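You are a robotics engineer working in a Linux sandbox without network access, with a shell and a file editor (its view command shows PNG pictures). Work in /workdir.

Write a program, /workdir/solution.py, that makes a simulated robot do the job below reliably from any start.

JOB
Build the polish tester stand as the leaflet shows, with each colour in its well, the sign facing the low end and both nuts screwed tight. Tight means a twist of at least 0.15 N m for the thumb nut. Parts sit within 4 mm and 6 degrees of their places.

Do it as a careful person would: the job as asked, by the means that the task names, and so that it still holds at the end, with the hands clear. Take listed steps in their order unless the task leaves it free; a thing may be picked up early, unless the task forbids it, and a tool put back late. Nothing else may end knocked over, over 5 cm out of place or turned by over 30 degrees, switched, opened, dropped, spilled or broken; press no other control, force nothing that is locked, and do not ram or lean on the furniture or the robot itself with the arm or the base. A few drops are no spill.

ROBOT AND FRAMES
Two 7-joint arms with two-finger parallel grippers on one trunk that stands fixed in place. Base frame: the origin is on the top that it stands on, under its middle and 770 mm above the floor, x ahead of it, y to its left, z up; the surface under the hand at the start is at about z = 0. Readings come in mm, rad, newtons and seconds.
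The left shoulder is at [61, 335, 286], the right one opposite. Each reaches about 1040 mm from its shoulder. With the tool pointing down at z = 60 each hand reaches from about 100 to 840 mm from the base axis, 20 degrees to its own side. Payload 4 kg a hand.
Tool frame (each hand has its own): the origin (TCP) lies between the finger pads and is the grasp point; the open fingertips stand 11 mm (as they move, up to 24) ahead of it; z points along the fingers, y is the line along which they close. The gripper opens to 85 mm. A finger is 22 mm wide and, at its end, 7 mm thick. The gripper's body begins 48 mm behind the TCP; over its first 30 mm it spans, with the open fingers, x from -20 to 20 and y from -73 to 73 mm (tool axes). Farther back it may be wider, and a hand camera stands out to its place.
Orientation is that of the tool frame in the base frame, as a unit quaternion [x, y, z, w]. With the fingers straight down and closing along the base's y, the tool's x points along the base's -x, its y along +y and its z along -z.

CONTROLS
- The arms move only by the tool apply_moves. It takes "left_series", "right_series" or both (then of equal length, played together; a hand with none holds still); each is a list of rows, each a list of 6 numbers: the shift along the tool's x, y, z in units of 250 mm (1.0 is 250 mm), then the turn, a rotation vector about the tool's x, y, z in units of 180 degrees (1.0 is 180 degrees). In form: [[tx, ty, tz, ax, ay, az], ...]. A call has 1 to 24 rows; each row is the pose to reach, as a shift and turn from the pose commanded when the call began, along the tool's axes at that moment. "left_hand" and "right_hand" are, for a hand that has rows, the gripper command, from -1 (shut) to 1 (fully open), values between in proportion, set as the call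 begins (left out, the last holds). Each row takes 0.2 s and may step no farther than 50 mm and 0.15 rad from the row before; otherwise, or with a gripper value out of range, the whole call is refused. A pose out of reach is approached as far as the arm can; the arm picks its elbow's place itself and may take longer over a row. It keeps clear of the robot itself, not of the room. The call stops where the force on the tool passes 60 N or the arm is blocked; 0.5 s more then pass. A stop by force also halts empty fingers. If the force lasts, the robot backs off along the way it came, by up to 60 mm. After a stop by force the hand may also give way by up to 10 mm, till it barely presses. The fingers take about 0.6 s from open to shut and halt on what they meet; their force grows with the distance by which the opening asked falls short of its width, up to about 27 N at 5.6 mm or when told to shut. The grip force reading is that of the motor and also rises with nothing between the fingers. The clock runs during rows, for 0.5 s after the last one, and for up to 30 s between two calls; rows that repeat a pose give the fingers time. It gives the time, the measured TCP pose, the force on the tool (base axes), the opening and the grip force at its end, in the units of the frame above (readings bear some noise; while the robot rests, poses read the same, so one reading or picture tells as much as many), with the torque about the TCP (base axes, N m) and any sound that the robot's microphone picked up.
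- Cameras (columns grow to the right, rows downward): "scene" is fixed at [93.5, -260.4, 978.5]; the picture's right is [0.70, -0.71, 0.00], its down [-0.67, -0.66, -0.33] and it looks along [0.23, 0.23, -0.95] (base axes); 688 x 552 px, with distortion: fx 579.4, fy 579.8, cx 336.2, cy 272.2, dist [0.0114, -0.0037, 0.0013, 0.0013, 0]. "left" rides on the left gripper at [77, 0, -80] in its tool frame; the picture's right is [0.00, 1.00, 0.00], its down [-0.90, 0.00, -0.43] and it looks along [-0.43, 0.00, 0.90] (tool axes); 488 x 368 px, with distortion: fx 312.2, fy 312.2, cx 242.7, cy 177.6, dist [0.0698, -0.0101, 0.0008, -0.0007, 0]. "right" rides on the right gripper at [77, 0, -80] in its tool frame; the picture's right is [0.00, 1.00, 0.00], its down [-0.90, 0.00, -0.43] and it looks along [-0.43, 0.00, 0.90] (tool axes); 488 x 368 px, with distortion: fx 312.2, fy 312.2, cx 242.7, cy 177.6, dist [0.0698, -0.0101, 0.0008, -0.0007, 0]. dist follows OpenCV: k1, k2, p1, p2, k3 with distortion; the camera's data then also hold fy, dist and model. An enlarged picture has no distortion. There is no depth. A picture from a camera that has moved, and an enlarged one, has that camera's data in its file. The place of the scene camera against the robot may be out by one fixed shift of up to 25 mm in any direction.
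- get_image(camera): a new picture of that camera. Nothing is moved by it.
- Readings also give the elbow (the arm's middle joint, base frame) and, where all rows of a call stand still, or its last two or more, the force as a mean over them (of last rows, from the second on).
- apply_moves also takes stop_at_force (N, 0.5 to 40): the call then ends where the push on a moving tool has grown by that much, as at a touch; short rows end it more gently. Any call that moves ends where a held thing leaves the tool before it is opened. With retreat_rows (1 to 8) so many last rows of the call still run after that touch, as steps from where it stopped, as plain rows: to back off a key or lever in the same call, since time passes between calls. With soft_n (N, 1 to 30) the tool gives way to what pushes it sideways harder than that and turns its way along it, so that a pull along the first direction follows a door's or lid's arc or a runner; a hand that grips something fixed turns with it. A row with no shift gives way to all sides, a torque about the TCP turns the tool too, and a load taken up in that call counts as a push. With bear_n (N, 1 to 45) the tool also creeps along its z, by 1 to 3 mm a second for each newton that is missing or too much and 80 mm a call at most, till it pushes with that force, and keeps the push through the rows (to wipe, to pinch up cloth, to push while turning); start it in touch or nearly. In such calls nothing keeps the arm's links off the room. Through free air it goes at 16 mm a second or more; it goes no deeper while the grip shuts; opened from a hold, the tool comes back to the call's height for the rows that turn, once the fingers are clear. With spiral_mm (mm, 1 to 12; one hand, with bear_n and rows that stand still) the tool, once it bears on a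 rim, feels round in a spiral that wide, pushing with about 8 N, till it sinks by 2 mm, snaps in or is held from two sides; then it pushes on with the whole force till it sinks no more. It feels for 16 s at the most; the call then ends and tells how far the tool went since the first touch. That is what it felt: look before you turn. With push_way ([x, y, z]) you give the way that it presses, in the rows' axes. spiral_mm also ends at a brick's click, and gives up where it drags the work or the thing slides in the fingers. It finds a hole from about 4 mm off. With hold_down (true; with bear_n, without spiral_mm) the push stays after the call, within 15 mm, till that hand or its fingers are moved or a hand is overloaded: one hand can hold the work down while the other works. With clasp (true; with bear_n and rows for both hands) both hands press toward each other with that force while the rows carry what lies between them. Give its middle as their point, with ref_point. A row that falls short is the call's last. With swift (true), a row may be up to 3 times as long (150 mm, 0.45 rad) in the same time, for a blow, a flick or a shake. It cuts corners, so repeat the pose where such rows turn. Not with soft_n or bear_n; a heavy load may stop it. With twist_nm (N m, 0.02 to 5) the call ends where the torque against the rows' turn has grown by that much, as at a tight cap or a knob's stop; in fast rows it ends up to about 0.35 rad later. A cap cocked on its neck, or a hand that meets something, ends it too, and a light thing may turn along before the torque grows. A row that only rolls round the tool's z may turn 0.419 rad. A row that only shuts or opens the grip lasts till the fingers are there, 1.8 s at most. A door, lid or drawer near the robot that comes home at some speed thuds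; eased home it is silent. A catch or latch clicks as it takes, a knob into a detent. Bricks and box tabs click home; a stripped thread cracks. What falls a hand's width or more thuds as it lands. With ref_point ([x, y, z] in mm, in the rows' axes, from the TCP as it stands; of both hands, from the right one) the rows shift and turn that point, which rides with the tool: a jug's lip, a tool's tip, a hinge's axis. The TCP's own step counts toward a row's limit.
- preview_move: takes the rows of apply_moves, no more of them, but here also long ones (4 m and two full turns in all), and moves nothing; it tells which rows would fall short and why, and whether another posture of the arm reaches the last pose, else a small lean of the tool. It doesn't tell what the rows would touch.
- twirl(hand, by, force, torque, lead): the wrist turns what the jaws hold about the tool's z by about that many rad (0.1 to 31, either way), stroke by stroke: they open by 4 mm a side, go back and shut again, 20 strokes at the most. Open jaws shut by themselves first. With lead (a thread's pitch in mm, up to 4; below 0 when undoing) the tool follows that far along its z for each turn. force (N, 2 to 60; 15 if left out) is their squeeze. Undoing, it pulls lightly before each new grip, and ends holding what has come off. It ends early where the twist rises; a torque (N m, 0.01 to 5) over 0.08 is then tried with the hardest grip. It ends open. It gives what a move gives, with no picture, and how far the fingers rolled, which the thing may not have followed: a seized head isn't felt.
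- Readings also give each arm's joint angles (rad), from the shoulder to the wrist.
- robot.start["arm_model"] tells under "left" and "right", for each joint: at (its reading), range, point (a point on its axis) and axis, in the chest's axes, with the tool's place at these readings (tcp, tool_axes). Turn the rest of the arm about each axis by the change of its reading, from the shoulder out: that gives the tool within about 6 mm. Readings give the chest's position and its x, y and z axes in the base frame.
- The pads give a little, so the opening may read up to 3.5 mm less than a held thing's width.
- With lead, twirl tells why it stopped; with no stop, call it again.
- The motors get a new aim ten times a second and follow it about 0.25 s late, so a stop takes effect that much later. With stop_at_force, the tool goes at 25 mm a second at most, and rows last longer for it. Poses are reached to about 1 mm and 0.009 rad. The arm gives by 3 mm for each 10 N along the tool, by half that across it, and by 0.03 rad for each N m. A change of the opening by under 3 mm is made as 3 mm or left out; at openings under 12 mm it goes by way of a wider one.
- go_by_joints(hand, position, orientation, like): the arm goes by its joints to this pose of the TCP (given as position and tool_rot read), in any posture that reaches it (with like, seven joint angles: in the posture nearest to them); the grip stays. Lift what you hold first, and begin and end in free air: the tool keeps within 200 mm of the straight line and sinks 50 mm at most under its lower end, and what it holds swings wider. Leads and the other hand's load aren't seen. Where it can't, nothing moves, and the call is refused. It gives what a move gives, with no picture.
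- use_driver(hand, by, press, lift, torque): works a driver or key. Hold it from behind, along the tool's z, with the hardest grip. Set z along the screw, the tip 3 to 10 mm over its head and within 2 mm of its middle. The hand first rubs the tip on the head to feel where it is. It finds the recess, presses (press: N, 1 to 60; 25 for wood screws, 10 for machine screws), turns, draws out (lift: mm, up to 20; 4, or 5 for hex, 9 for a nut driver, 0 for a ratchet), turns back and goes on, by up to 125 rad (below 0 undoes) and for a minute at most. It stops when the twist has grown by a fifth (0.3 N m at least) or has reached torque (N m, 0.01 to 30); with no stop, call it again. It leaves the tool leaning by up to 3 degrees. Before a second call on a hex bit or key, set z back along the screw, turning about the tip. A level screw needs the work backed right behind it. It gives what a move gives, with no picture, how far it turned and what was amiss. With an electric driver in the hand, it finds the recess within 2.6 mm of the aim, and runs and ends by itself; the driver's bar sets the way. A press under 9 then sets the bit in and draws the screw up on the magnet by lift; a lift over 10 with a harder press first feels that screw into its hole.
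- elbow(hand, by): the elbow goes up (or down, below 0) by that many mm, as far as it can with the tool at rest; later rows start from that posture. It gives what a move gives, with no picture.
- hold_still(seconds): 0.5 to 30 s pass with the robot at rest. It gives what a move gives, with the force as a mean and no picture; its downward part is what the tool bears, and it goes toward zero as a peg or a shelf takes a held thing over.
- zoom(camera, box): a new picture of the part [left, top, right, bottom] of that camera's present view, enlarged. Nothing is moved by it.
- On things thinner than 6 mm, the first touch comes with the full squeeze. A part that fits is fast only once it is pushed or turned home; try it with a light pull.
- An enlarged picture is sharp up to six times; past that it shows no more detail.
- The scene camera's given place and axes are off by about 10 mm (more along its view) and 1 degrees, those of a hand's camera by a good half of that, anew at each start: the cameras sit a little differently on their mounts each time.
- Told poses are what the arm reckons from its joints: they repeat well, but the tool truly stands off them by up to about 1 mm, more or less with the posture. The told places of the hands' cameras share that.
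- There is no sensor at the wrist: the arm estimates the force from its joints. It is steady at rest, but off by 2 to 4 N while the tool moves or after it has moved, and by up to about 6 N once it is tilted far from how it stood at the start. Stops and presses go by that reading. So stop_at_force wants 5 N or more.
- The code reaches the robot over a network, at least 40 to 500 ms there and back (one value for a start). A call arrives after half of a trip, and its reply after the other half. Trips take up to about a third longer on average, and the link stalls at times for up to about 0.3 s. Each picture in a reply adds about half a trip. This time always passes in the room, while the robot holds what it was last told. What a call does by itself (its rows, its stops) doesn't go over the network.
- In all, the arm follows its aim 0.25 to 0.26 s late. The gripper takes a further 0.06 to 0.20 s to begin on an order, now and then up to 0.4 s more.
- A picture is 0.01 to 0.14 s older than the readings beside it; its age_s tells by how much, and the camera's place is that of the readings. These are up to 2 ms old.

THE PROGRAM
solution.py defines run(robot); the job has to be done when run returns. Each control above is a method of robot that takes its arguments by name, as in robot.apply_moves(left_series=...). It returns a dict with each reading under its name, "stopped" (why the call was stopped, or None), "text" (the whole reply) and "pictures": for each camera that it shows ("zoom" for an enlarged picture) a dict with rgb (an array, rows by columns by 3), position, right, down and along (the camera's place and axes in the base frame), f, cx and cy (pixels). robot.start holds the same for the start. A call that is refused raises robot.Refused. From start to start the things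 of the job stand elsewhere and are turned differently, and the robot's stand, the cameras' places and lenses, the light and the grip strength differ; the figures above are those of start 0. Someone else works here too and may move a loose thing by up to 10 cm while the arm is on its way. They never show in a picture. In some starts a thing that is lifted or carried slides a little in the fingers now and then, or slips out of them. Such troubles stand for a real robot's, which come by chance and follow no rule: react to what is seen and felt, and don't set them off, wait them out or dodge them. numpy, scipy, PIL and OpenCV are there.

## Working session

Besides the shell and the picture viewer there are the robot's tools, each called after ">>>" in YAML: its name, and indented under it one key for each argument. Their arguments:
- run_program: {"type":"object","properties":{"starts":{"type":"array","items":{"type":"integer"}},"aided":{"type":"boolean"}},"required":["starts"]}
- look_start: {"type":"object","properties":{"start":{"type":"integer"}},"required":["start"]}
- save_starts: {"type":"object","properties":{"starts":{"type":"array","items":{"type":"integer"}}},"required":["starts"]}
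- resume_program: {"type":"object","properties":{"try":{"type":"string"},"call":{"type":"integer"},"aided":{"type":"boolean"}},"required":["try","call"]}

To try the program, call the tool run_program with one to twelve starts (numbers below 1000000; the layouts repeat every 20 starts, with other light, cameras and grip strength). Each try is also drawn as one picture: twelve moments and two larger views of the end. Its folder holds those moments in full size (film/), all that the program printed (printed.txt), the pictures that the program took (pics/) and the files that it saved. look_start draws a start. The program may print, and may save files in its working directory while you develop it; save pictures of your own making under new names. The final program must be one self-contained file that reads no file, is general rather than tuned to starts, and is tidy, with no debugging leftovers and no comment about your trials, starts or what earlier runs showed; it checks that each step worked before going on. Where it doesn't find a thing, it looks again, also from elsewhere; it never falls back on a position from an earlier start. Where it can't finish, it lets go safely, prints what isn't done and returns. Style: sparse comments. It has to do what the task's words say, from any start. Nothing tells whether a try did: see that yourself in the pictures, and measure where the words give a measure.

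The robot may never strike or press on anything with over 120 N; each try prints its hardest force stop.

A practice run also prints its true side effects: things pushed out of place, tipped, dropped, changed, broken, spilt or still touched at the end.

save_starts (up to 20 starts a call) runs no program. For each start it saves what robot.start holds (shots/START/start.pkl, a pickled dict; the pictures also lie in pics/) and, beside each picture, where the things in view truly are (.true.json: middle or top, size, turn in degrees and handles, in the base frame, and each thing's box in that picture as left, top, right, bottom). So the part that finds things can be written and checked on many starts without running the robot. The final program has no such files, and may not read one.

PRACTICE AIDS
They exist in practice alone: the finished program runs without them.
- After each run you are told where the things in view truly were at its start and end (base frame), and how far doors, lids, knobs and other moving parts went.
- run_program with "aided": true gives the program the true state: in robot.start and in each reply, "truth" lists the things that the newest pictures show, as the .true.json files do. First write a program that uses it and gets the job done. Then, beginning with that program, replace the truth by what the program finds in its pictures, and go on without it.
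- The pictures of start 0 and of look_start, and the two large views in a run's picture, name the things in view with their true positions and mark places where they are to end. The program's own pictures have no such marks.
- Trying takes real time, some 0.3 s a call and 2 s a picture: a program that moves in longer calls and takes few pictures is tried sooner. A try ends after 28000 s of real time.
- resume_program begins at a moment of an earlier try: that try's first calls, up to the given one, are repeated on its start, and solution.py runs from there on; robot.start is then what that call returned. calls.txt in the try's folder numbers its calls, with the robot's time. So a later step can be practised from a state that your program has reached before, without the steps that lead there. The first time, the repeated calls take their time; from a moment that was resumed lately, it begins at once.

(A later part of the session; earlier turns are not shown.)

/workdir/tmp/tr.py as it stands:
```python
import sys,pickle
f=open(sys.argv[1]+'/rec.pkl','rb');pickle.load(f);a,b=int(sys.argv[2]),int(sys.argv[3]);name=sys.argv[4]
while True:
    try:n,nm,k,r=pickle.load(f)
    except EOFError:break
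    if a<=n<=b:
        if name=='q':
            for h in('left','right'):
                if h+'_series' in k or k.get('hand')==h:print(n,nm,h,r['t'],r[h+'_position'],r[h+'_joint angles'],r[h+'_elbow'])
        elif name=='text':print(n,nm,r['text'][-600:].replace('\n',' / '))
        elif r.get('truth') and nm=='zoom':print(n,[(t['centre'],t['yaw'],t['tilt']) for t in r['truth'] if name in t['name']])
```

>>> run_program:
  starts: [103,104,105,113]

```text
start 103: the program ran to its end; ended at 1460 s after 663 calls; force stops 0; side effects: none; picture: runs/020_start103/film.png
truly, at the start (base frame, mm): tester stand base middle [347.0, -136.0, 14.0], turned -2.0 degrees; stepped side middle [414.0, -426.0, 93.0], turned -88.0 degrees; well tray middle [257.0, 89.0, 16.0], turned -89.0 degrees; stepped side middle [415.0, -481.0, 93.0], turned -88.0 degrees; well tray middle [331.0, 90.0, 16.0], turned -89.0 degrees; notched brace middle [401.0, 91.0, 26.0], turned -89.0 degrees; header sign middle [472.0, 92.0, 36.0], turned -89.0 degrees; red polish tester middle [461.0, -300.0, 44.0], turned 29.0 degrees; orange polish tester middle [189.0, -358.0, 16.0], turned 92.0 degrees; yellow polish tester middle [355.0, -297.0, 44.0], turned -88.0 degrees; green polish tester middle [497.0, -364.0, 44.0], turned 93.0 degrees; blue polish tester middle [280.0, -300.0, 44.0], turned -88.0 degrees; purple polish tester middle [356.0, -357.0, 44.0], turned -88.0 degrees; thumb nut middle [262.0, -441.0, 18.0], turned 43.0 degrees; thumb nut middle [233.0, -512.0, 10.0], turned 63.0 degrees; leaflet middle [691.0, -158.0, 133.0], turned -94.0 degrees
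truly, at the end (base frame, mm): tester stand base middle [349.0, -138.0, 14.0], turned -3.0 degrees; stepped side middle [274.0, -134.0, 99.0], turned -3.0 degrees; well tray middle [346.0, -181.0, 56.0], turned -3.0 degrees; stepped side middle [423.0, -143.0, 99.0], turned -3.0 degrees; well tray middle [349.0, -130.0, 90.0], turned 177.0 degrees; notched brace middle [350.0, -113.0, 64.0], turned 177.0 degrees; header sign middle [351.0, -84.0, 192.0], turned -3.0 degrees; red polish tester middle [302.0, -180.0, 88.0], turned -3.0 degrees; orange polish tester middle [347.0, -180.0, 88.0], turned 72.0 degrees; yellow polish tester middle [392.0, -183.0, 88.0], turned -150.0 degrees; green polish tester middle [304.0, -129.0, 122.0], turned 163.0 degrees; blue polish tester middle [350.0, -132.0, 122.0], turned 103.0 degrees; purple polish tester middle [395.0, -134.0, 122.0], turned -152.0 degrees; thumb nut middle [278.0, -79.0, 182.0], turned 115.0 degrees; thumb nut middle [426.0, -88.0, 182.0], turned -125.0 degrees; stand parts board middle [367.0, 91.0, 10.0], turned -89.0 degrees

start 104: the program ran to its end; ended at 1367 s after 684 calls; force stops 0; side effects: none; picture: runs/020_start104/film.png
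truly, at the start (base frame, mm): tester stand base middle [334.0, -132.0, 14.0], turned -162.0 degrees; stepped side middle [417.0, -429.0, 93.0], turned -86.0 degrees; well tray middle [234.0, 95.0, 16.0], turned 94.0 degrees; stepped side middle [421.0, -484.0, 93.0], turned -86.0 degrees; well tray middle [323.0, 125.0, 16.0], turned -85.0 degrees; notched brace middle [393.0, 131.0, 26.0], turned -85.0 degrees; header sign middle [461.0, 93.0, 36.0], turned 74.0 degrees; red polish tester middle [415.0, -288.0, 44.0], turned 81.0 degrees; orange polish tester middle [183.0, -356.0, 15.0], turned 95.0 degrees; yellow polish tester middle [357.0, -331.0, 44.0], turned 174.0 degrees; green polish tester middle [484.0, -359.0, 44.0], turned 13.0 degrees; blue polish tester middle [487.0, -303.0, 44.0], turned 2.0 degrees; purple polish tester middle [427.0, -376.0, 44.0], turned -55.0 degrees; thumb nut middle [302.0, -423.0, 18.0], turned -169.0 degrees; thumb nut middle [259.0, -487.0, 18.0], turned 120.0 degrees; polish board middle [374.0, -392.0, 10.0], turned -86.0 degrees
truly, at the end (base frame, mm): tester stand base middle [335.0, -133.0, 14.0], turned -162.0 degrees; stepped side middle [405.0, -110.0, 99.0], turned -162.0 degrees; well tray middle [338.0, -142.0, 90.0], turned 18.0 degrees; stepped side middle [265.0, -156.0, 99.0], turned -162.0 degrees; well tray middle [322.0, -93.0, 56.0], turned -162.0 degrees; notched brace middle [343.0, -158.0, 64.0], turned 18.0 degrees; header sign middle [351.0, -186.0, 192.0], turned -162.0 degrees; red polish tester middle [365.0, -79.0, 88.0], turned -157.0 degrees; orange polish tester middle [321.0, -93.0, 88.0], turned 153.0 degrees; yellow polish tester middle [280.0, -106.0, 88.0], turned -18.0 degrees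; green polish tester middle [380.0, -128.0, 122.0], turned -91.0 degrees; blue polish tester middle [338.0, -143.0, 122.0], turned 153.0 degrees; purple polish tester middle [295.0, -155.0, 122.0], turned 91.0 degrees; thumb nut middle [422.0, -162.0, 182.0], turned 81.0 degrees; thumb nut middle [282.0, -208.0, 182.0], turned 21.0 degrees; leaflet middle [642.0, -97.0, 133.0], turned -91.0 degrees
brace: it doesn't go in from this grip
nut: it slipped out of the fingers
nut: it lies otherwise than it seemed
nut: it lies otherwise than it seemed

start 105: the program ran to its end; ended at 1474 s after 733 calls; force stops 3, the hardest at 65 N; side effects: tester nut is still touched; picture: runs/020_start105/film.png
truly, at the start (base frame, mm): tester stand base middle [328.0, 93.0, 14.0], turned -63.0 degrees; stepped side middle [405.0, -230.0, 93.0], turned -90.0 degrees; well tray middle [227.0, 337.0, 16.0], turned -90.0 degrees; stepped side middle [405.0, -285.0, 93.0], turned -90.0 degrees; well tray middle [300.0, 352.0, 16.0], turned -90.0 degrees; notched brace middle [371.0, 337.0, 26.0], turned -90.0 degrees; header sign middle [464.0, 334.0, 36.0], turned -102.0 degrees; red polish tester middle [487.0, -152.0, 44.0], turned -154.0 degrees; orange polish tester middle [526.0, -91.0, 33.0], turned 90.0 degrees; yellow polish tester middle [350.0, -100.0, 44.0], turned -90.0 degrees; green polish tester middle [174.0, -134.0, 16.0], turned 94.0 degrees; blue polish tester middle [409.0, -147.0, 44.0], turned 175.0 degrees; purple polish tester middle [286.0, -119.0, 44.0], turned 112.0 degrees; thumb nut middle [345.0, -181.0, 18.0], turned 55.0 degrees; thumb nut middle [293.0, -304.0, 18.0], turned 162.0 degrees; leaflet middle [635.0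, 48.0, 133.0], turned -92.0 degrees
truly, at the end (base frame, mm): tester stand base middle [391.0, 52.0, 17.0], turned -60.0 degrees; stepped side middle [226.0, -6.0, 162.0], turned 103.0 degrees; well tray middle [199.0, 63.0, 145.0], turned -75.0 degrees; stepped side middle [188.0, 138.0, 146.0], turned 105.0 degrees; well tray middle [507.0, 457.0, 8.0], turned 112.0 degrees; notched brace middle [182.0, 55.0, 120.0], turned -75.0 degrees; header sign middle [155.0, 63.0, 249.0], turned 105.0 degrees; red polish tester middle [57.0, -13.0, 15.0], turned -177.0 degrees; orange polish tester middle [180.0, 38.0, 16.0], turned 166.0 degrees; yellow polish tester middle [14.0, -139.0, 16.0], turned -179.0 degrees; green polish tester middle [319.0, 58.0, 37.0], turned 167.0 degrees; blue polish tester middle [161.0, 81.0, 16.0], turned 137.0 degrees; purple polish tester middle [311.0, -33.0, 15.0], turned 179.0 degrees; thumb nut middle [174.0, -9.0, 247.0], turned 161.0 degrees; polish board middle [365.0, -190.0, 10.0], turned -90.0 degrees
nut: it isn't on its stud
nut: it slipped out of the fingers
nut: the stand isn't where it was
nut: the fingers met something
nut: the fingers met something
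nut: the fingers met something
nut: the fingers met something
nut: it slipped out of the fingers
nut: the left arm stopped: it fell short
nut: it isn't where it was
nut: the right arm stopped: it fell short
nut: it lies otherwise than it seemed
nut: the fingers met something
nut: it lies otherwise than it seemed
nut: it lies otherwise than it seemed
nut: the fingers met something
nut: it lies otherwise than it seemed
nut: the left arm stopped: stopped in row 7 (left hand): the force on the tool passed its limit at 65 N (the readings are from after the stop); the commanded pose is now the measured one
nut: the left arm stopped: stopped in row 7 (left hand): the force on the tool passed its limit at 60 N (the readings are from after the stop); the commanded pose is now the measured one
nut: the left arm stopped: stopped in row 7 (left hand): the force on the tool passed its limit at 60 N (the readings are from after the stop); the commanded pose is now the measured one
dev stop setbacks

start 113: the program ran to its end; ended at 1170 s after 625 calls; force stops 0; side effects: none; picture: runs/020_start113/film.png
truly, at the start (base frame, mm): tester stand base middle [313.0, 48.0, 14.0], turned 91.0 degrees; stepped side middle [405.0, -230.0, 93.0], turned -90.0 degrees; well tray middle [261.0, 311.0, 16.0], turned -86.0 degrees; stepped side middle [405.0, -285.0, 93.0], turned -90.0 degrees; well tray middle [335.0, 316.0, 16.0], turned -86.0 degrees; notched brace middle [405.0, 321.0, 26.0], turned -86.0 degrees; header sign middle [476.0, 326.0, 36.0], turned -86.0 degrees; red polish tester middle [425.0, -100.0, 44.0], turned -90.0 degrees; orange polish tester middle [325.0, -94.0, 44.0], turned -166.0 degrees; yellow polish tester middle [334.0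, -191.0, 44.0], turned -158.0 degrees; green polish tester middle [476.0, -138.0, 44.0], turned 45.0 degrees; blue polish tester middle [275.0, -100.0, 44.0], turned -90.0 degrees; purple polish tester middle [401.0, -167.0, 44.0], turned 67.0 degrees; thumb nut middle [280.0, -232.0, 18.0], turned -31.0 degrees; thumb nut middle [287.0, -345.0, 10.0], turned 24.0 degrees; polish board middle [365.0, -190.0, 10.0], turned -90.0 degrees
truly, at the end (base frame, mm): tester stand base middle [313.0, 48.0, 14.0], turned 90.0 degrees; stepped side middle [313.0, -27.0, 99.0], turned 90.0 degrees; well tray middle [304.0, 48.0, 90.0], turned -90.0 degrees; stepped side middle [313.0, 123.0, 99.0], turned 90.0 degrees; well tray middle [356.0, 48.0, 56.0], turned -90.0 degrees; notched brace middle [287.0, 48.0, 64.0], turned 90.0 degrees; header sign middle [259.0, 48.0, 192.0], turned 90.0 degrees; red polish tester middle [356.0, 4.0, 88.0], turned -29.0 degrees; orange polish tester middle [354.0, 50.0, 88.0], turned -75.0 degrees; yellow polish tester middle [356.0, 92.0, 88.0], turned -68.0 degrees; green polish tester middle [305.0, 4.0, 122.0], turned -120.0 degrees; blue polish tester middle [305.0, 47.0, 122.0], turned -149.0 degrees; purple polish tester middle [305.0, 92.0, 122.0], turned 97.0 degrees; thumb nut middle [258.0, -27.0, 182.0], turned -102.0 degrees; thumb nut middle [258.0, 123.0, 182.0], turned -82.0 degrees; polish board middle [365.0, -190.0, 10.0], turned -90.0 degrees
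nut: the left arm stopped: it fell short
nut: the left arm stopped: it fell short
nut: the left arm stopped: it fell short
nut: the left arm stopped: it fell short
nut: the left arm stopped: it fell short
nut: the left arm stopped: it fell short
nut: the left arm stopped: it fell short
nut: the left arm stopped: it fell short
nut: the left arm stopped: it fell short
nut: the left arm stopped: it fell short
nut: it lies otherwise than it seemed
nut: it slipped out of the fingers
```

```bash
cd /workdir && grep -n "===== nut" runs/020_start105/log.txt | head; awk '/===== nut/{f=1} f' runs/020_start105/log.txt | cut -c1-260 | head -130
```

```text
303:[330 567s] ===== nut
385:[438 814s] ===== nut
[330 567s] ===== nut
[330 567s] plan nut left w25 (0.0 0.0 30.0 | 0.0 180.0 0.0) tilts [0. 0.] True 0.51
[333 581s] park right [ 130.4 -107.4  277.6] ()
[335 584s] plan nut left w25 (0.0 0.0 30.0 | 0.0 180.0 0.0) tilts [1. 0.] True 0.51
[336 586s] park right [  41.3 -107.7  313.6] None
[338 591s] study 0.82 (0.5 0.9 0.8 | -0.5 -0.1 -0.0) [ 291.6 -303.7   18.5] 1.00
[340 595s] feel False to go 0.9 F [ 1.3 -0.4  1. ]  q3 0.03
[341 597s] grip 0 -> 25.9
[345 607s] stand 0.78 (0.1 1.2 0.3 | 0.0 0.1 0.1) s[0.1 0.2] s[ 0. -0.] t[-0.3 -0.2] t[-0.6 -0.1]
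[347 609s] stand 0.84 (0.3 -0.8 -0.6 | -0.3 0.1 -0.0) s[0.2 0.4] s[0. 0.] t[-0.5  0. ] t[-0.7 -0. ]
[348 609s] line_up True 0.75 [-1.1 -0.2 -0.9] ['0.00', '0.90', '0.00', '0.00']
[348 609s] load 0.84 (1.4 0.7 -1.2 | 0.0 -1.2 0.0)
[348 609s]    part vs seat (0.6 0.3 47.8 | 0.6 -1.3 0.0)
[349 612s] feel False to go 0.2 F [-0.8  1.3 -0.4] (0.3 -0.2 15.0 | -0.2 -0.3 -0.0) q3 0.92
[350 614s] feel True to go 7.4 F [ 0.6 -0.4  0.6] (1.1 0.3 4.3 | -0.1 -0.0 -0.0) q3 0.91
[351 614s] stand 0.82 (0.7 0.0 -0.0 | 0.1 -0.0 -0.1) s[-0.1  0.6] s[-0. -0.] t[-0.4  0.1] t[-0.9  0.2]
[352 614s] line_up True 0.80 [-1.6 -0.1 -0.3] ['0.00', '0.89', '0.00', '0.00']
[352 614s] load 0.81 (0.9 0.7 -0.5 | 0.0 -1.2 0.0)
[352 614s]    part vs seat (0.1 -0.0 5.2 | -0.1 -0.0 -0.0)
[353 617s] grip 40 -> 40.0
[356 623s] stand 0.86 (-0.6 -1.1 -0.4 | 0.1 -0.2 0.0) s[-0.2  0.1] s[-0. -0.] t[-0.1 -0.1] t[-0.1 -0. ]
[357 623s] line_up True 0.73 [-0.6 -1.1 -0.9] ['0.00', '0.88', '0.00', '0.00']
[357 623s] refit nut 0.72 (0.2 0.7 5.7 | -0.1 0.8 -0.0) ['0.87', '0.65'] ['0.48', None]
[359 627s] feel False to go 0.4 F [0.6 0.  1.5]  q3 0.74
[360 628s] grip 0 -> 25.5
[361 630s] stroke None torque 0.13 -> -0.04 rolled 1.92 [3.9 0.2 0. ] gap 25.5
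[363 635s] grip 0 -> 25.2
[364 637s] stroke None torque 0.03 -> -0.16 rolled 1.93 [4.  2.4 1.9] gap 25.2
[366 642s] grip 0 -> 25.5
[367 644s] stroke None torque 0.00 -> -0.01 rolled 1.92 [3.2 1.4 3. ] gap 25.5
[369 649s] grip 0 -> 25.5
[370 651s] stroke None torque 0.02 -> 0.05 rolled 1.92 [2.8 1.5 0.8] gap 25.5
[372 656s] grip 0 -> 25.5
[373 658s] stroke None torque 0.03 -> -0.07 rolled 1.93 [3.4 2.6 2.8] gap 25.5
[375 663s] grip 0 -> 25.2
[376 665s] stroke None torque -0.02 -> -0.08 rolled 1.92 [3.6 2.3 1.6] gap 25.2
[378 670s] grip 0 -> 25.9
[379 672s] stroke None torque -0.11 -> 0.05 rolled 1.93 [4.2 1.5 0.5] gap 25.9
[382 678s] stand 0.87 (0.1 -0.4 0.4 | -0.1 0.1 -0.1) s[ 0.1 -0. ] s[ 0. -0.] t[-0.1 -0. ] t[-0.2 -0.3]
[383 678s] line_up True 0.73 [-0.5  0.3  1. ] ['0.00', '0.91', '0.00', '0.00']
[383 678s] refit nut 0.66 (-0.5 0.3 2.9 | 0.1 1.6 0.0) ['0.88', '0.60'] ['0.50', None]
[385 682s] feel False to go 0.3 F [-0.4 -0.9  1.1]  q3 0.73
[386 683s] grip 0 -> 25.2
[387 685s] stroke None torque 0.12 -> 0.02 rolled 1.92 [2.8 1.8 0. ] gap 25.2
[389 690s] grip 0 -> 25.9
[390 692s] stroke None torque -0.02 -> -0.09 rolled 1.93 [ 4.8  0.5 -0.2] gap 25.9
[392 696s] grip 0 -> 25.5
[393 699s] stroke None torque -0.06 -> 0.09 rolled 1.92 [4.2 1.  1.3] gap 25.5
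[395 703s] grip 0 -> 25.5
[396 706s] stroke None torque -0.04 -> 0.11 rolled 1.93 [4.7 1.7 0.4] gap 25.5
[398 710s] grip 0 -> 25.2
[399 713s] stroke None torque -0.08 -> -0.01 rolled 1.93 [3.5 0.5 0.3] gap 25.2
[401 718s] grip 0 -> 25.5
[402 720s] stroke None torque -0.06 -> -0.06 rolled 1.93 [3.3 1.  0.2] gap 25.5
[404 724s] grip 0 -> 25.5
[405 727s] stroke None torque -0.03 -> -0.10 rolled 1.92 [3.7 1.1 0.5] gap 25.5
[408 732s] stand 0.81 (-0.0 -0.4 -0.0 | -0.0 -0.1 0.1) s[0.  0.1] s[-0.  0.] t[-0.  -0.2] t[-0.2 -0.3]
[409 732s] line_up True 0.69 [-0.4  0.2  0.9] ['0.00', '0.90', '0.00', '0.00']
[409 732s] refit nut 0.76 (-0.4 0.3 0.8 | 0.2 1.0 0.0) ['0.88', '0.82'] ['0.49', None]
[411 736s] feel False to go 0.8 F [ 0.8  0.4 -0.4]  q3 0.73
[412 737s] grip 0 -> 25.2
[413 739s] stroke None torque 0.05 -> -0.09 rolled 1.92 [4.  0.8 1.8] gap 25.2
[415 744s] grip 0 -> 25.9
[416 747s] stroke None torque -0.05 -> -0.22 rolled 1.92 [3.8 0.5 1.1] gap 25.9
[418 752s] grip 0 -> 25.5
[419 754s] stroke None torque 0.05 -> -0.02 rolled 1.93 [3.2 1.9 2.4] gap 25.5
[421 759s] grip 0 -> 25.9
[422 761s] stroke None torque -0.07 -> -0.08 rolled 1.93 [3.  1.8 0.5] gap 25.9
[424 766s] grip 0 -> 25.5
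[425 768s] stroke None torque -0.05 -> -0.01 rolled 1.92 [3.9 2.1 1.6] gap 25.5
[427 773s] grip 0 -> 25.5
[428 776s] stroke stopped in row 5 (left hand): the torque grew by the amount asked; the commanded pose is now the measured one torque -0.02 -> -0.15 rolled 1.86 [ 3.  -0.4  0.4] gap 25.5
[430 794s] None [[340.5, 183.2, 204.3], 38.1, [0.9, -0.4, -0.1], [0.2, 0.29, 0.01]] 0.881 []
[430 794s] twirl fingers rolled: 0.803 / strokes: 2
[432 798s] grip 0 -> 25.9
[433 799s] stroke stopped in row 2 (left hand): the torque grew by the amount asked; the commanded pose is now the measured one torque 0.05 -> -0.34 rolled 0.39 [ 0.6  0.3 -0.1] gap 25.5
[435 813s] the twist at the wrist rose to the torque asked for [[340.8, 183.8, 202.6], 38.5, [1.3, -1.9, -0.2], [0.21, 0.17, -0.05]] 0.223 []
[435 813s] twirl fingers rolled: 0.017 / strokes: 2 / stopped: the twist at the wrist rose to the torque asked for
[437 814s] stand 0.74 (-0.2 0.1 0.2 | 0.0 0.0 -0.1) s[-0.1  0.2] s[-0. -0.] t[-0.1  0. ] t[-0.1 -0.2]
[438 814s] line_up True 0.54 [-0.3  0.4  0.7] ['0.00', '0.45', '0.00', '0.00']
[438 814s] refit nut 0.83 (0.1 0.4 -1.1 | 0.0 0.7 0.0) ['0.87', '0.95'] ['0.63', None]
[438 814s] checkpoint 13
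[438 814s] ===== nut
[438 814s] plan nut left w25 (0.0 0.0 30.0 | 180.0 -0.0 0.0) tilts [0. 0.] True 0.42
[440 819s] plan nut left w25 (0.0 0.0 30.0 | 180.0 -0.0 0.0) tilts [0. 0.] True 0.42
[442 822s] study 0.85 (-0.8 -1.6 -0.5 | 0.1 0.6 0.1) [ 343.7 -181.9   17.4] 1.00
[444 827s] feel False to go 0.8 F [ 1.1 -1.4 -1.3]  q3 0.59
[445 828s] grip 0 -> 25.9
[448 835s] stand 0.79 (-0.3 0.5 -0.5 | 0.0 0.0 0.0) s[-0.  0.] s[0.1 0.4] t[ 0.1 -0.4] t[ 0.1 -0.3]
[450 837s] stand 0.77 (-0.2 0.2 0.6 | 0.1 0.0 0.1) s[-0.  0.] s[0.  0.4] t[ 0.  -0.4] t[ 0.1 -0.4]
[451 837s] line_up True 0.66 [-0.2 -0.1 -1. ] ['0.00', '0.00', '0.49', '0.00']
[451 837s] load 0.84 (0.2 -0.8 1.1 | -0.0 0.3 -0.0)
[451 837s]    part vs seat (-0.4 -0.6 47.7 | -0.2 0.2 -0.0)
[452 840s] feel False to go 0.7 F [0.6 0.9 0.3] (0.0 -0.6 15.4 | -0.1 0.1 -0.0) q3 0.28
[453 843s] feel True to go 8.5 F [-0.3 -0.4  0.8] (0.9 0.1 5.5 | -0.1 0.1 -0.0) q3 0.28
[454 843s] stand 0.82 (0.6 -0.3 0.6 | -0.1 -0.0 0.1) s[0. 0.] s[0.2 0.4] t[-0.2 -0. ] t[ 0.1 -0.3]
[455 843s] line_up True 0.62 [-0.5  0.5 -0.8] ['0.00', '0.00', '0.53', '0.00']
[455 843s] load 0.85 (-0.2 -0.8 0.6 | -0.0 0.6 -0.0)
[455 843s]    part vs seat (-0.1 -0.0 4.6 | -0.2 0.4 0.0)
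[456 845s] grip 40 -> 40.0
[459 850s] stand 0.80 (0.9 0.5 -0.2 | 0.2 -0.1 -0.1) s[-0. -0.] s[-0.2 -0.3] t[-0.6 -0.2] t[-0.3 -0.3]
[460 850s] line_up True 0.67 [-1.3  0.8  0.3] ['0.00', '0.00', '0.46', '0.00']
[460 850s] refit nut 0.79 (0.5 0.9 4.5 | -0.4 0.6 0.0) ['0.91', '0.77'] ['0.59', '0.57']
[462 854s] feel False to go 0.4 F [ 1.2  0.5 -0.1]  q3 0.45
[463 855s] grip 0 -> 25.5
[464 858s] stroke None torque -0.06 -> 0.09 rolled 1.92 [ 2.6  0.8 -1. ] gap 25.5
[466 862s] grip 0 -> 25.5
[467 864s] stroke None torque 0.21 -> -0.04 rolled 1.93 [ 3.4 -0.2  0.4] gap 25.5
[469 868s] grip 0 -> 25.5
[470 871s] stroke None torque -0.13 -> -0.03 rolled 1.92 [ 3.8  2.9 -0.4] gap 25.5
[472 876s] grip 0 -> 25.5
[473 878s] stroke None torque -0.02 -> -0.05 rolled 1.92 [ 1.9 -0.7  0.4] gap 25.5
[475 882s] grip 0 -> 25.9
[476 884s] stroke None torque 0.02 -> -0.05 rolled 1.92 [ 1.5  2.  -0.6] gap 25.9
[478 889s] grip 0 -> 25.2
[479 891s] stroke None torque 0.03 -> -0.04 rolled 1.93 [2.9 1.7 0.4] gap 25.2
[481 895s] grip 0 -> 25.9
[482 898s] stroke None torque -0.16 -> 0.07 rolled 1.92 [3.9 2.1 0.3] gap 25.9
[485 903s] stand 0.75 (-0.2 -1.4 -0.5 | -0.3 -0.0 0.0) s[-0.  0.] s[-0.4  0.1] t[-0.4  0.4] t[-0.3  0. ]
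[486 903s] line_up True 0.67 [-0.8  0.   0.3] ['0.00', '0.00', '0.54', '0.00']
[486 903s] refit nut 0.75 (0.4 0.4 2.4 | -0.2 -0.1 -0.0) ['0.88', '0.79'] ['0.61', '0.56']
[488 907s] feel False to go 0.5 F [ 0.1 -1.4  0. ]  q3 0.42
[489 908s] grip 0 -> 25.2
[490 910s] stroke None torque 0.01 -> -0.03 rolled 1.92 [ 3.3  1.2 -1.3] gap 25.2
[492 914s] grip 0 -> 25.5
[493 916s] stroke None torque -0.05 -> 0.11 rolled 1.92 [ 2.6  0.8 -0.4] gap 25.5
[495 921s] grip 0 -> 25.5
[496 923s] stroke None torque -0.04 -> 0.10 rolled 1.92 [ 3.2  2.8 -0.4] gap 25.5
[498 927s] grip 0 -> 25.5
[499 929s] stroke None torque 0.01 -> -0.01 rolled 1.92 [1.7 1.5 1.2] gap 25.5
```

View /workdir/runs/020_start105/film.png

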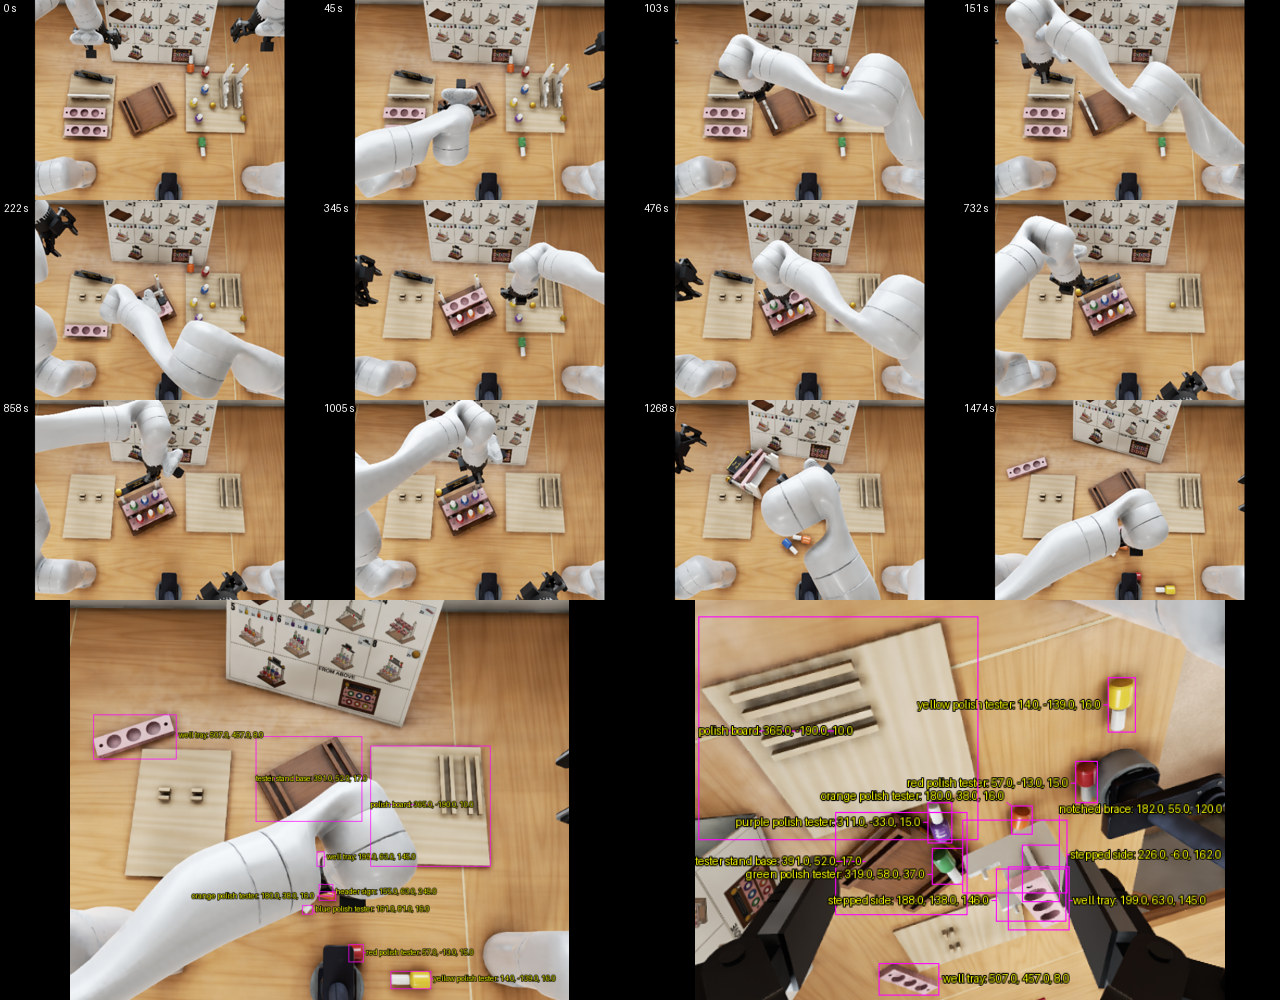

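```bash
cd /workdir && awk -F'[][ ]' '$2>=500 && $2<=570' runs/020_start105/log.txt | cut -c1-300
```

```text
[501 933s] grip 0 -> 25.5
[502 935s] stroke None torque 0.04 -> 0.02 rolled 1.92 [ 2.8  0.6 -0.9] gap 25.5
[504 940s] grip 0 -> 25.5
[505 942s] stroke None torque 0.04 -> -0.16 rolled 1.92 [2.8 1.8 0.2] gap 25.5
[507 946s] grip 0 -> 25.9
[508 948s] stroke None torque 0.01 -> -0.16 rolled 1.92 [3.5 1.8 0.3] gap 25.9
[511 953s] stand 0.79 (0.4 1.2 0.6 | 0.3 -0.1 -0.2) s[0. 0.] s[-0.2 -0.3] t[-0.6 -0. ] t[-0.4 -0.3]
[512 953s] line_up True 0.66 [-1.7  0.9  0.7] ['0.00', '0.00', '0.46', '0.00']
[512 953s] refit nut 0.85 (0.7 0.9 0.2 | -0.5 0.2 -0.0) ['0.91', '0.91'] ['0.62', '0.59']
[514 957s] feel False to go 0.3 F [ 0.1  0.3 -0.2]  q3 0.42
[515 958s] grip 0 -> 25.5
[516 961s] stroke None torque -0.06 -> -0.08 rolled 1.92 [ 3.8  1.  -1.7] gap 25.5
[518 966s] grip 0 -> 25.9
[519 968s] stroke None torque -0.06 -> 0.05 rolled 1.92 [ 3.1  0.4 -0.7] gap 25.9
[521 973s] grip 0 -> 25.2
[522 975s] stroke None torque 0.00 -> -0.05 rolled 1.92 [2.5 1.4 0.1] gap 25.2
[524 980s] grip 0 -> 25.5
[525 982s] stroke None torque 0.08 -> -0.01 rolled 1.92 [ 2.3  3.1 -1.4] gap 25.5
[527 987s] grip 0 -> 25.9
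[528 989s] stroke None torque 0.02 -> -0.01 rolled 1.92 [ 2.2  1.  -1.6] gap 25.9
[530 994s] grip 0 -> 25.2
[531 996s] stroke stopped in row 5 (left hand): the torque grew by the amount asked; the commanded pose is now the measured one torque -0.05 -> -0.13 rolled 1.79 [ 2.  -0.3 -0.5] gap 25.2
[533 1005s] None [[407.9, 52.7, 205.7], 38.1, [1.0, 1.4, -1.9], [-0.06, 0.15, -0.04]] 0.574 []
[533 1005s] twirl fingers rolled: 0.803 / strokes: 1
[535 1009s] grip 0 -> 25.9
[536 1011s] stroke None torque 0.17 -> 0.11 rolled 1.92 [3.6 0.7 0.1] gap 25.2
[539 1017s] stand 0.80 (0.6 -1.6 -0.0 | -0.1 -0.1 -1.1) s[-0. -0.] s[-0.1 -0.2] t[-0.7  0.1] t[-0.5 -0.2]
[540 1017s] line_up True 0.64 [-1.6  0.9  0.8] ['0.00', '0.00', '0.56', '0.00']
[540 1017s] refit nut 0.56 (0.7 3.5 -2.7 | -0.4 -0.0 -0.0) ['0.30', '0.97'] ['0.72', '0.57']
[540 1017s] SETBACK <run_path>.Setback: it isn't on its stud
[541 1020s] plan nut left w25 (0.0 0.0 30.0 | 180.0 -0.0 0.0) tilts [1. 0.] True 0.43
[543 1023s] plan nut left w25 (0.0 0.0 30.0 | 180.0 -0.0 0.0) tilts [1. 0.] True 0.42
[545 1026s] study 0.90 (0.2 0.2 1.7 | 0.0 -0.1 -0.0) [406.6  48.6 182.1] 1.00
[547 1029s] feel False to go 0.8 F [ 0.4 -0.2 -0.2]  q3 0.54
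[548 1030s] grip 0 -> 25.9
[550 1033s] apply_moves stopped in row 5 (left hand): the held thing left the tool; the commanded pose is now the measured one
[550 1033s] forget nut
[551 1034s] grip 40 -> 40.0
[551 1034s] SETBACK <run_path>.Slip: it slipped out of the fingers
[559 1045s] locate nut None
[559 1045s] rediscover nut (array([410.9, 150.4, 195.7]), '(411.5 150.8 186.0 | 4.7 1.2 -137.3)') 19 s
[559 1045s] ===== inspect
[567 1075s] stand 0.18 (-0.0 0.8 -1.3 | -0.1 0.4 0.5) s[ 0. -0.] s[-0.1 -0. ] t[0.1 0.1] t[0.1 0. ]
[567 1075s] stand 0.18 (-5.2 -0.5 0.1 | -0.0 0.0 3.7) s[-0.  0.] s[0. 0.] t[-0. -0.] t[ 0.  -0.1]
[569 1081s] stand 0.19 (10.9 2.0 -0.1 | -0.0 0.1 2.5) s[-0.   0.1] s[-0.1  0.1] t[-0.   0.1] t[-0.1  0.1]
[569 1081s] stand 0.19 (0.2 -0.5 -0.1 | -0.0 -0.0 0.7) s[0.  0.1] s[-0.  0.] t[-0.   0.1] t[-0.1  0. ]
```

```bash
cd /workdir && for s in 103 104 113; do echo == $s; grep -E "SETBACK|DROP|rediscover|VERIFY|END|reach|left the|forget" runs/020_start$s/log.txt | cut -c1-330; done
```

```text
== 103
[663 1459s] END real 2533 s
== 104
[94 194s] SETBACK <run_path>.Setback: it doesn't go in from this grip
[376 689s] apply_moves heard: thud / stopped in row 12 (right hand): the held thing left the tool; the commanded pose is now the measured one
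[376 689s] forget nut
[377 690s] SETBACK <run_path>.Slip: it slipped out of the fingers
[385 701s] rediscover nut (array([ 431.7, -325.2,    9.8]), '(431.3 -326.1 0.1 | -4.8 2.6 -0.3)') 21 s
[398 754s] SETBACK <run_path>.Setback: it lies otherwise than it seemed
[405 775s] SETBACK <run_path>.Setback: it lies otherwise than it seemed
[684 1367s] END real 2436 s
== 113
[334 562s] apply_moves left hand out of reach, approached as far as the arm can: row 6 (row 6: the arm would meet the other arm; short by 7.0 mm and 0.0 rad)
[335 563s] apply_moves left hand out of reach, approached as far as the arm can: row 3 (row 3: joint 4 at its end (1 is at the shoulder); short by 11.0 mm and 0.035 rad)
[335 563s] SETBACK <run_path>.Setback: the left arm stopped: it fell short
[338 571s] apply_moves left hand out of reach, approached as far as the arm can: row 1 (row 1: joint 4 at its end (1 is at the shoulder); short by 15.0 mm and 0.035 rad)
[339 572s] apply_moves left hand out of reach, approached as far as the arm can: row 1 (row 1: joint 4 at its end (1 is at the shoulder); short by 17.0 mm and 0.035 rad)
[339 572s] SETBACK <run_path>.Setback: the left arm stopped: it fell short
[340 573s] apply_moves left hand out of reach, approached as far as the arm can: row 1 (row 1: joint 4 at its end (1 is at the shoulder); short by 16.0 mm and 0.052 rad)
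[341 573s] apply_moves left hand out of reach, approached as far as the arm can: row 1 (row 1: joint 4 at its end (1 is at the shoulder); short by 17.0 mm and 0.052 rad)
[341 573s] SETBACK <run_path>.Setback: the left arm stopped: it fell short
[342 574s] apply_moves left hand out of reach, approached as far as the arm can: row 1 (row 1: joint 4 at its end (1 is at the shoulder); short by 12.0 mm and 0.035 rad)
[343 575s] apply_moves left hand out of reach, approached as far as the arm can: row 1 (row 1: joint 4 at its end (1 is at the shoulder); short by 17.0 mm and 0.035 rad)
[343 575s] SETBACK <run_path>.Setback: the left arm stopped: it fell short
[344 576s] apply_moves left hand out of reach, approached as far as the arm can: row 1 (row 1: joint 4 at its end (1 is at the shoulder); short by 9.0 mm and 0.035 rad)
[345 577s] apply_moves left hand out of reach, approached as far as the arm can: row 1 (row 1: joint 4 at its end (1 is at the shoulder); short by 15.0 mm and 0.035 rad)
[345 577s] SETBACK <run_path>.Setback: the left arm stopped: it fell short
[346 578s] apply_moves left hand out of reach, approached as far as the arm can: row 1 (row 1: joint 4 at its end (1 is at the shoulder); short by 17.0 mm and 0.052 rad)
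[347 579s] apply_moves left hand out of reach, approached as far as the arm can: row 1 (row 1: joint 4 at its end (1 is at the shoulder); short by 16.0 mm and 0.035 rad)
[347 579s] SETBACK <run_path>.Setback: the left arm stopped: it fell short
[348 580s] apply_moves left hand out of reach, approached as far as the arm can: row 1 (row 1: joint 4 at its end (1 is at the shoulder); short by 7.0 mm and 0.017 rad)
[349 581s] apply_moves left hand out of reach, approached as far as the arm can: row 1 (row 1: joint 4 at its end (1 is at the shoulder); short by 15.0 mm and 0.035 rad)
[349 581s] SETBACK <run_path>.Setback: the left arm stopped: it fell short
[350 582s] apply_moves left hand out of reach, approached as far as the arm can: row 1 (row 1: joint 4 at its end (1 is at the shoulder); short by 4.0 mm and 0.017 rad)
[351 583s] apply_moves left hand out of reach, approached as far as the arm can: row 1 (row 1: joint 4 at its end (1 is at the shoulder); short by 14.0 mm and 0.035 rad)
[351 583s] SETBACK <run_path>.Setback: the left arm stopped: it fell short
[352 584s] apply_moves left hand out of reach, approached as far as the arm can: row 2 (row 2: joint 4 at its end (1 is at the shoulder); short by 21.0 mm and 0.07 rad)
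[353 585s] apply_moves left hand out of reach, approached as far as the arm can: row 1 (row 1: joint 4 at its end (1 is at the shoulder); short by 11.0 mm and 0.035 rad)
[353 585s] SETBACK <run_path>.Setback: the left arm stopped: it fell short
[355 592s] SETBACK <run_path>.Setback: the left arm stopped: it fell short
[457 807s] SETBACK <run_path>.Setback: it lies otherwise than it seemed
[466 829s] apply_moves stopped in row 3 (left hand): the held thing left the tool; the commanded pose is now the measured one
[466 829s] forget nut
[467 830s] SETBACK <run_path>.Slip: it slipped out of the fingers
[478 855s] rediscover nut (array([ 319.8, -319.8,   10.2]), '(319.6 -318.9 0.5 | 5.6 1.5 0.1)') 10 s
[625 1170s] END real 2136 s
```

```bash
cd /workdir && awk -F'[][ ]' '$2>=322 && $2<=372' runs/020_start113/log.txt | grep -v "out of reach" | cut -c1-250; python3 tmp/tr.py runs/020_start113 328 358 q
```

```text
[322 533s] line_up True 0.66 [-0.1 -0.9  1.8] ['0.75', '0.60', '0.75', '0.89']
[322 533s] refit sign 0.68 (0.4 0.2 0.7 | -0.4 -0.3 0.1) ['0.75', '0.69'] ['0.96', '0.87']
[322 533s] checkpoint 12
[322 533s] ===== nut
[322 533s] plan nut left w25 (0.0 0.0 30.0 | 0.0 180.0 0.0) tilts [0. 0.] True 0.44
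[324 537s] plan nut left w25 (0.0 0.0 30.0 | 0.0 180.0 0.0) tilts [1. 0.] True 0.45
[325 541s] park left [314.9 326.4 280. ] ()
[326 546s] park right [ 438.2 -384.   392.8] None
[329 553s] study 0.85 (-0.9 -0.1 -0.3 | 0.1 0.1 0.0) [ 279.2 -231.4   17.3] 1.00
[331 558s] feel False to go 0.4 F [1.5 0.4 1.6]  q3 -0.45
[332 558s] grip 0 -> 25.1
[335 563s] SETBACK <run_path>.Setback: the left arm stopped: it fell short
[336 568s] go_by_joints 
[337 570s] park right [ 559.4 -270.1  514.4] ()
[339 572s] SETBACK <run_path>.Setback: the left arm stopped: it fell short
[341 573s] SETBACK <run_path>.Setback: the left arm stopped: it fell short
[343 575s] SETBACK <run_path>.Setback: the left arm stopped: it fell short
[345 577s] SETBACK <run_path>.Setback: the left arm stopped: it fell short
[347 579s] SETBACK <run_path>.Setback: the left arm stopped: it fell short
[349 581s] SETBACK <run_path>.Setback: the left arm stopped: it fell short
[351 583s] SETBACK <run_path>.Setback: the left arm stopped: it fell short
[353 585s] SETBACK <run_path>.Setback: the left arm stopped: it fell short
[355 592s] SETBACK <run_path>.Setback: the left arm stopped: it fell short
[357 598s] stand 0.72 (-0.2 0.4 0.7 | 0.0 0.1 0.0) s[-0.3  0.6] s[0. 0.] t[0.1 0.6] t[-0.5  0.2]
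[358 600s] park right [ 443.7 -295.7  334.2] None
[360 602s] stand 0.73 (0.2 0.1 0.3 | -0.1 0.0 0.1) s[-0.5  0.6] s[-0.   0.2] t[-0.1  0.8] t[-0.7  0.1]
[361 602s] line_up True 0.71 [-0.4 -2.  -1.1] ['0.00', '0.76', '0.80', '0.00']
[361 602s] load 0.81 (0.1 0.1 -0.1 | 0.0 0.1 0.0)
[361 602s]    part vs seat (0.3 -0.1 46.5 | 0.2 0.3 0.0)
[362 605s] feel False to go 0.4 F [-0.4  0.  -0.1] (0.3 -0.0 14.7 | -0.0 -0.1 -0.0) q3 0.20
[363 607s] feel True to go 8.7 F [-1.6 -1.3 -1.3] (-0.1 -0.1 5.7 | -0.0 -0.1 -0.0) q3 0.19
[364 607s] stand 0.70 (-0.5 -0.0 0.6 | 0.1 0.0 -0.3) s[-0.3  0.4] s[-0.1 -0. ] t[0.2 0.3] t[-0.2  0.3]
[365 607s] line_up True 0.67 [-0.2 -1.   0.2] ['0.00', '0.68', '0.27', '0.00']
[365 607s] load 0.79 (0.7 0.2 -0.9 | 0.0 -0.0 0.0)
[365 607s]    part vs seat (1.0 0.1 4.6 | -0.1 -0.4 0.0)
[366 610s] grip 40 -> 39.1
[369 614s] stand 0.75 (-1.3 0.1 0.1 | -0.1 0.2 0.1) s[-0.   0.6] s[-0.2  0.4] t[0. 0.] t[0.1 0.5]
[370 614s] line_up True 0.69 [ 0.3 -0.6  0.3] ['0.00', '0.66', '0.63', '0.00']
[370 614s] refit nut 0.79 (0.1 -0.2 4.7 | -0.1 -0.4 0.0) ['0.91', '0.78'] ['0.55', '0.71']
[372 618s] feel False to go 0.9 F [2.1 0.7 0.6]  q3 0.34
328 apply_moves left 553.2 [280.6, -232.0, 78.3] [0.977, 0.967, -0.473, 1.166, 0.431, 1.11, -0.681] [258.1, 48.0, 527.0]
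330 apply_moves left 555.4 [280.1, -232.1, 67.7] [0.976, 0.984, -0.471, 1.166, 0.429, 1.096, -0.679] [261.0, 44.1, 521.1]
331 apply_moves left 557.5 [279.0, -231.9, 37.6] [0.983, 1.023, -0.454, 1.187, 0.442, 1.037, -0.689] [263.2, 36.1, 507.1]
332 apply_moves left 558.5 [279.0, -231.9, 37.7] [0.983, 1.023, -0.454, 1.187, 0.442, 1.037, -0.689] [263.2, 36.1, 507.1]
333 apply_moves left 559.7 [279.4, -231.9, 68.2] [0.969, 0.988, -0.49, 1.168, 0.447, 1.1, -0.691] [263.0, 45.1, 520.2]
334 apply_moves left 561.6 [279.7, -232.3, 275.0] [1.012, 0.819, -0.51, 0.799, 0.354, 1.6, -0.586] [226.9, 74.9, 576.1]
335 apply_moves left 563.4 [345.2, -276.0, 273.3] [1.117, 1.145, -0.396, 0.04, 0.375, 1.965, -0.616] [233.0, -10.9, 461.9]
336 go_by_joints right 567.6 [438.6, -383.9, 392.1] [-0.267, 0.241, 0.049, 1.333, -0.206, 1.691, -1.016] [155.1, -362.1, 694.1]
337 apply_moves right 570.1 [559.4, -270.1, 514.4] [-0.382, 0.257, -0.159, 1.131, -0.62, 1.527, 0.009] [155.7, -374.9, 693.0]
338 apply_moves left 570.9 [346.8, -275.6, 274.1] [1.115, 1.143, -0.384, 0.042, 0.363, 1.965, -0.623] [233.0, -9.8, 462.0]
339 apply_moves left 571.8 [350.0, -275.1, 272.8] [1.114, 1.154, -0.382, 0.021, 0.365, 1.974, -0.623] [235.0, -12.0, 458.1]
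340 apply_moves left 572.6 [351.5, -275.5, 274.5] [1.112, 1.152, -0.38, 0.021, 0.365, 1.97, -0.63] [235.1, -11.1, 459.0]
341 apply_moves left 573.4 [354.2, -275.0, 274.5] [1.108, 1.152, -0.38, 0.021, 0.365, 1.969, -0.635] [236.2, -9.9, 459.0]
342 apply_moves left 574.3 [356.5, -274.4, 275.2] [1.105, 1.15, -0.38, 0.021, 0.363, 1.967, -0.641] [237.1, -10.1, 460.0]
343 apply_moves left 575.1 [360.1, -274.2, 275.2] [1.1, 1.15, -0.379, 0.021, 0.363, 1.962, -0.646] [238.9, -8.9, 460.0]
344 apply_moves left 576.0 [361.8, -273.7, 275.9] [1.098, 1.15, -0.379, 0.021, 0.363, 1.962, -0.651] [240.1, -8.0, 460.0]
345 apply_moves left 577.0 [366.4, -273.0, 275.1] [1.091, 1.15, -0.377, 0.021, 0.363, 1.957, -0.658] [242.0, -7.0, 460.1]
346 apply_moves left 577.8 [369.1, -272.7, 276.2] [1.087, 1.148, -0.377, 0.021, 0.361, 1.953, -0.665] [243.1, -6.0, 460.0]
347 apply_moves left 578.7 [373.8, -271.8, 276.1] [1.08, 1.148, -0.375, 0.021, 0.361, 1.95, -0.675] [244.8, -4.9, 460.1]
348 apply_moves left 579.8 [378.2, -271.2, 277.4] [1.068, 1.133, -0.379, 0.058, 0.356, 1.923, -0.695] [248.0, 0.2, 467.1]
349 apply_moves left 580.7 [385.3, -269.5, 277.5] [1.065, 1.148, -0.375, 0.019, 0.358, 1.939, -0.698] [251.1, -1.8, 461.1]
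350 apply_moves left 581.7 [392.2, -268.4, 279.6] [1.047, 1.133, -0.377, 0.049, 0.354, 1.915, -0.719] [254.9, 3.9, 467.0]
351 apply_moves left 582.6 [399.3, -265.8, 279.0] [1.042, 1.145, -0.374, 0.019, 0.354, 1.927, -0.73] [258.0, 3.1, 462.1]
352 apply_moves left 583.7 [412.6, -262.6, 283.1] [1.016, 1.117, -0.372, 0.075, 0.349, 1.883, -0.768] [264.0, 12.1, 472.0]
353 apply_moves left 584.6 [421.4, -259.0, 281.9] [1.011, 1.14, -0.365, 0.024, 0.353, 1.908, -0.775] [267.0, 10.0, 464.0]
354 apply_moves left 590.6 [376.5, 321.2, 269.4] [0.599, 0.342, 1.038, 1.787, -0.424, 1.501, -0.929] [186.0, 255.3, 680.0]
355 apply_moves left 592.2 [466.3, 283.1, 281.8] [0.559, 0.531, 0.873, 1.429, -0.424, 1.634, -0.759] [248.2, 220.9, 645.9]
356 apply_moves left 597.5 [260.1, -25.1, 280.4] [1.19, 0.264, 0.173, 1.641, -0.044, 1.241, 0.55] [106.2, 229.0, 692.0]
358 apply_moves right 600.4 [443.7, -295.7, 334.2] [-0.213, 0.134, -0.058, 1.677, -0.316, 1.3, -0.829] [113.1, -347.0, 702.9]
```

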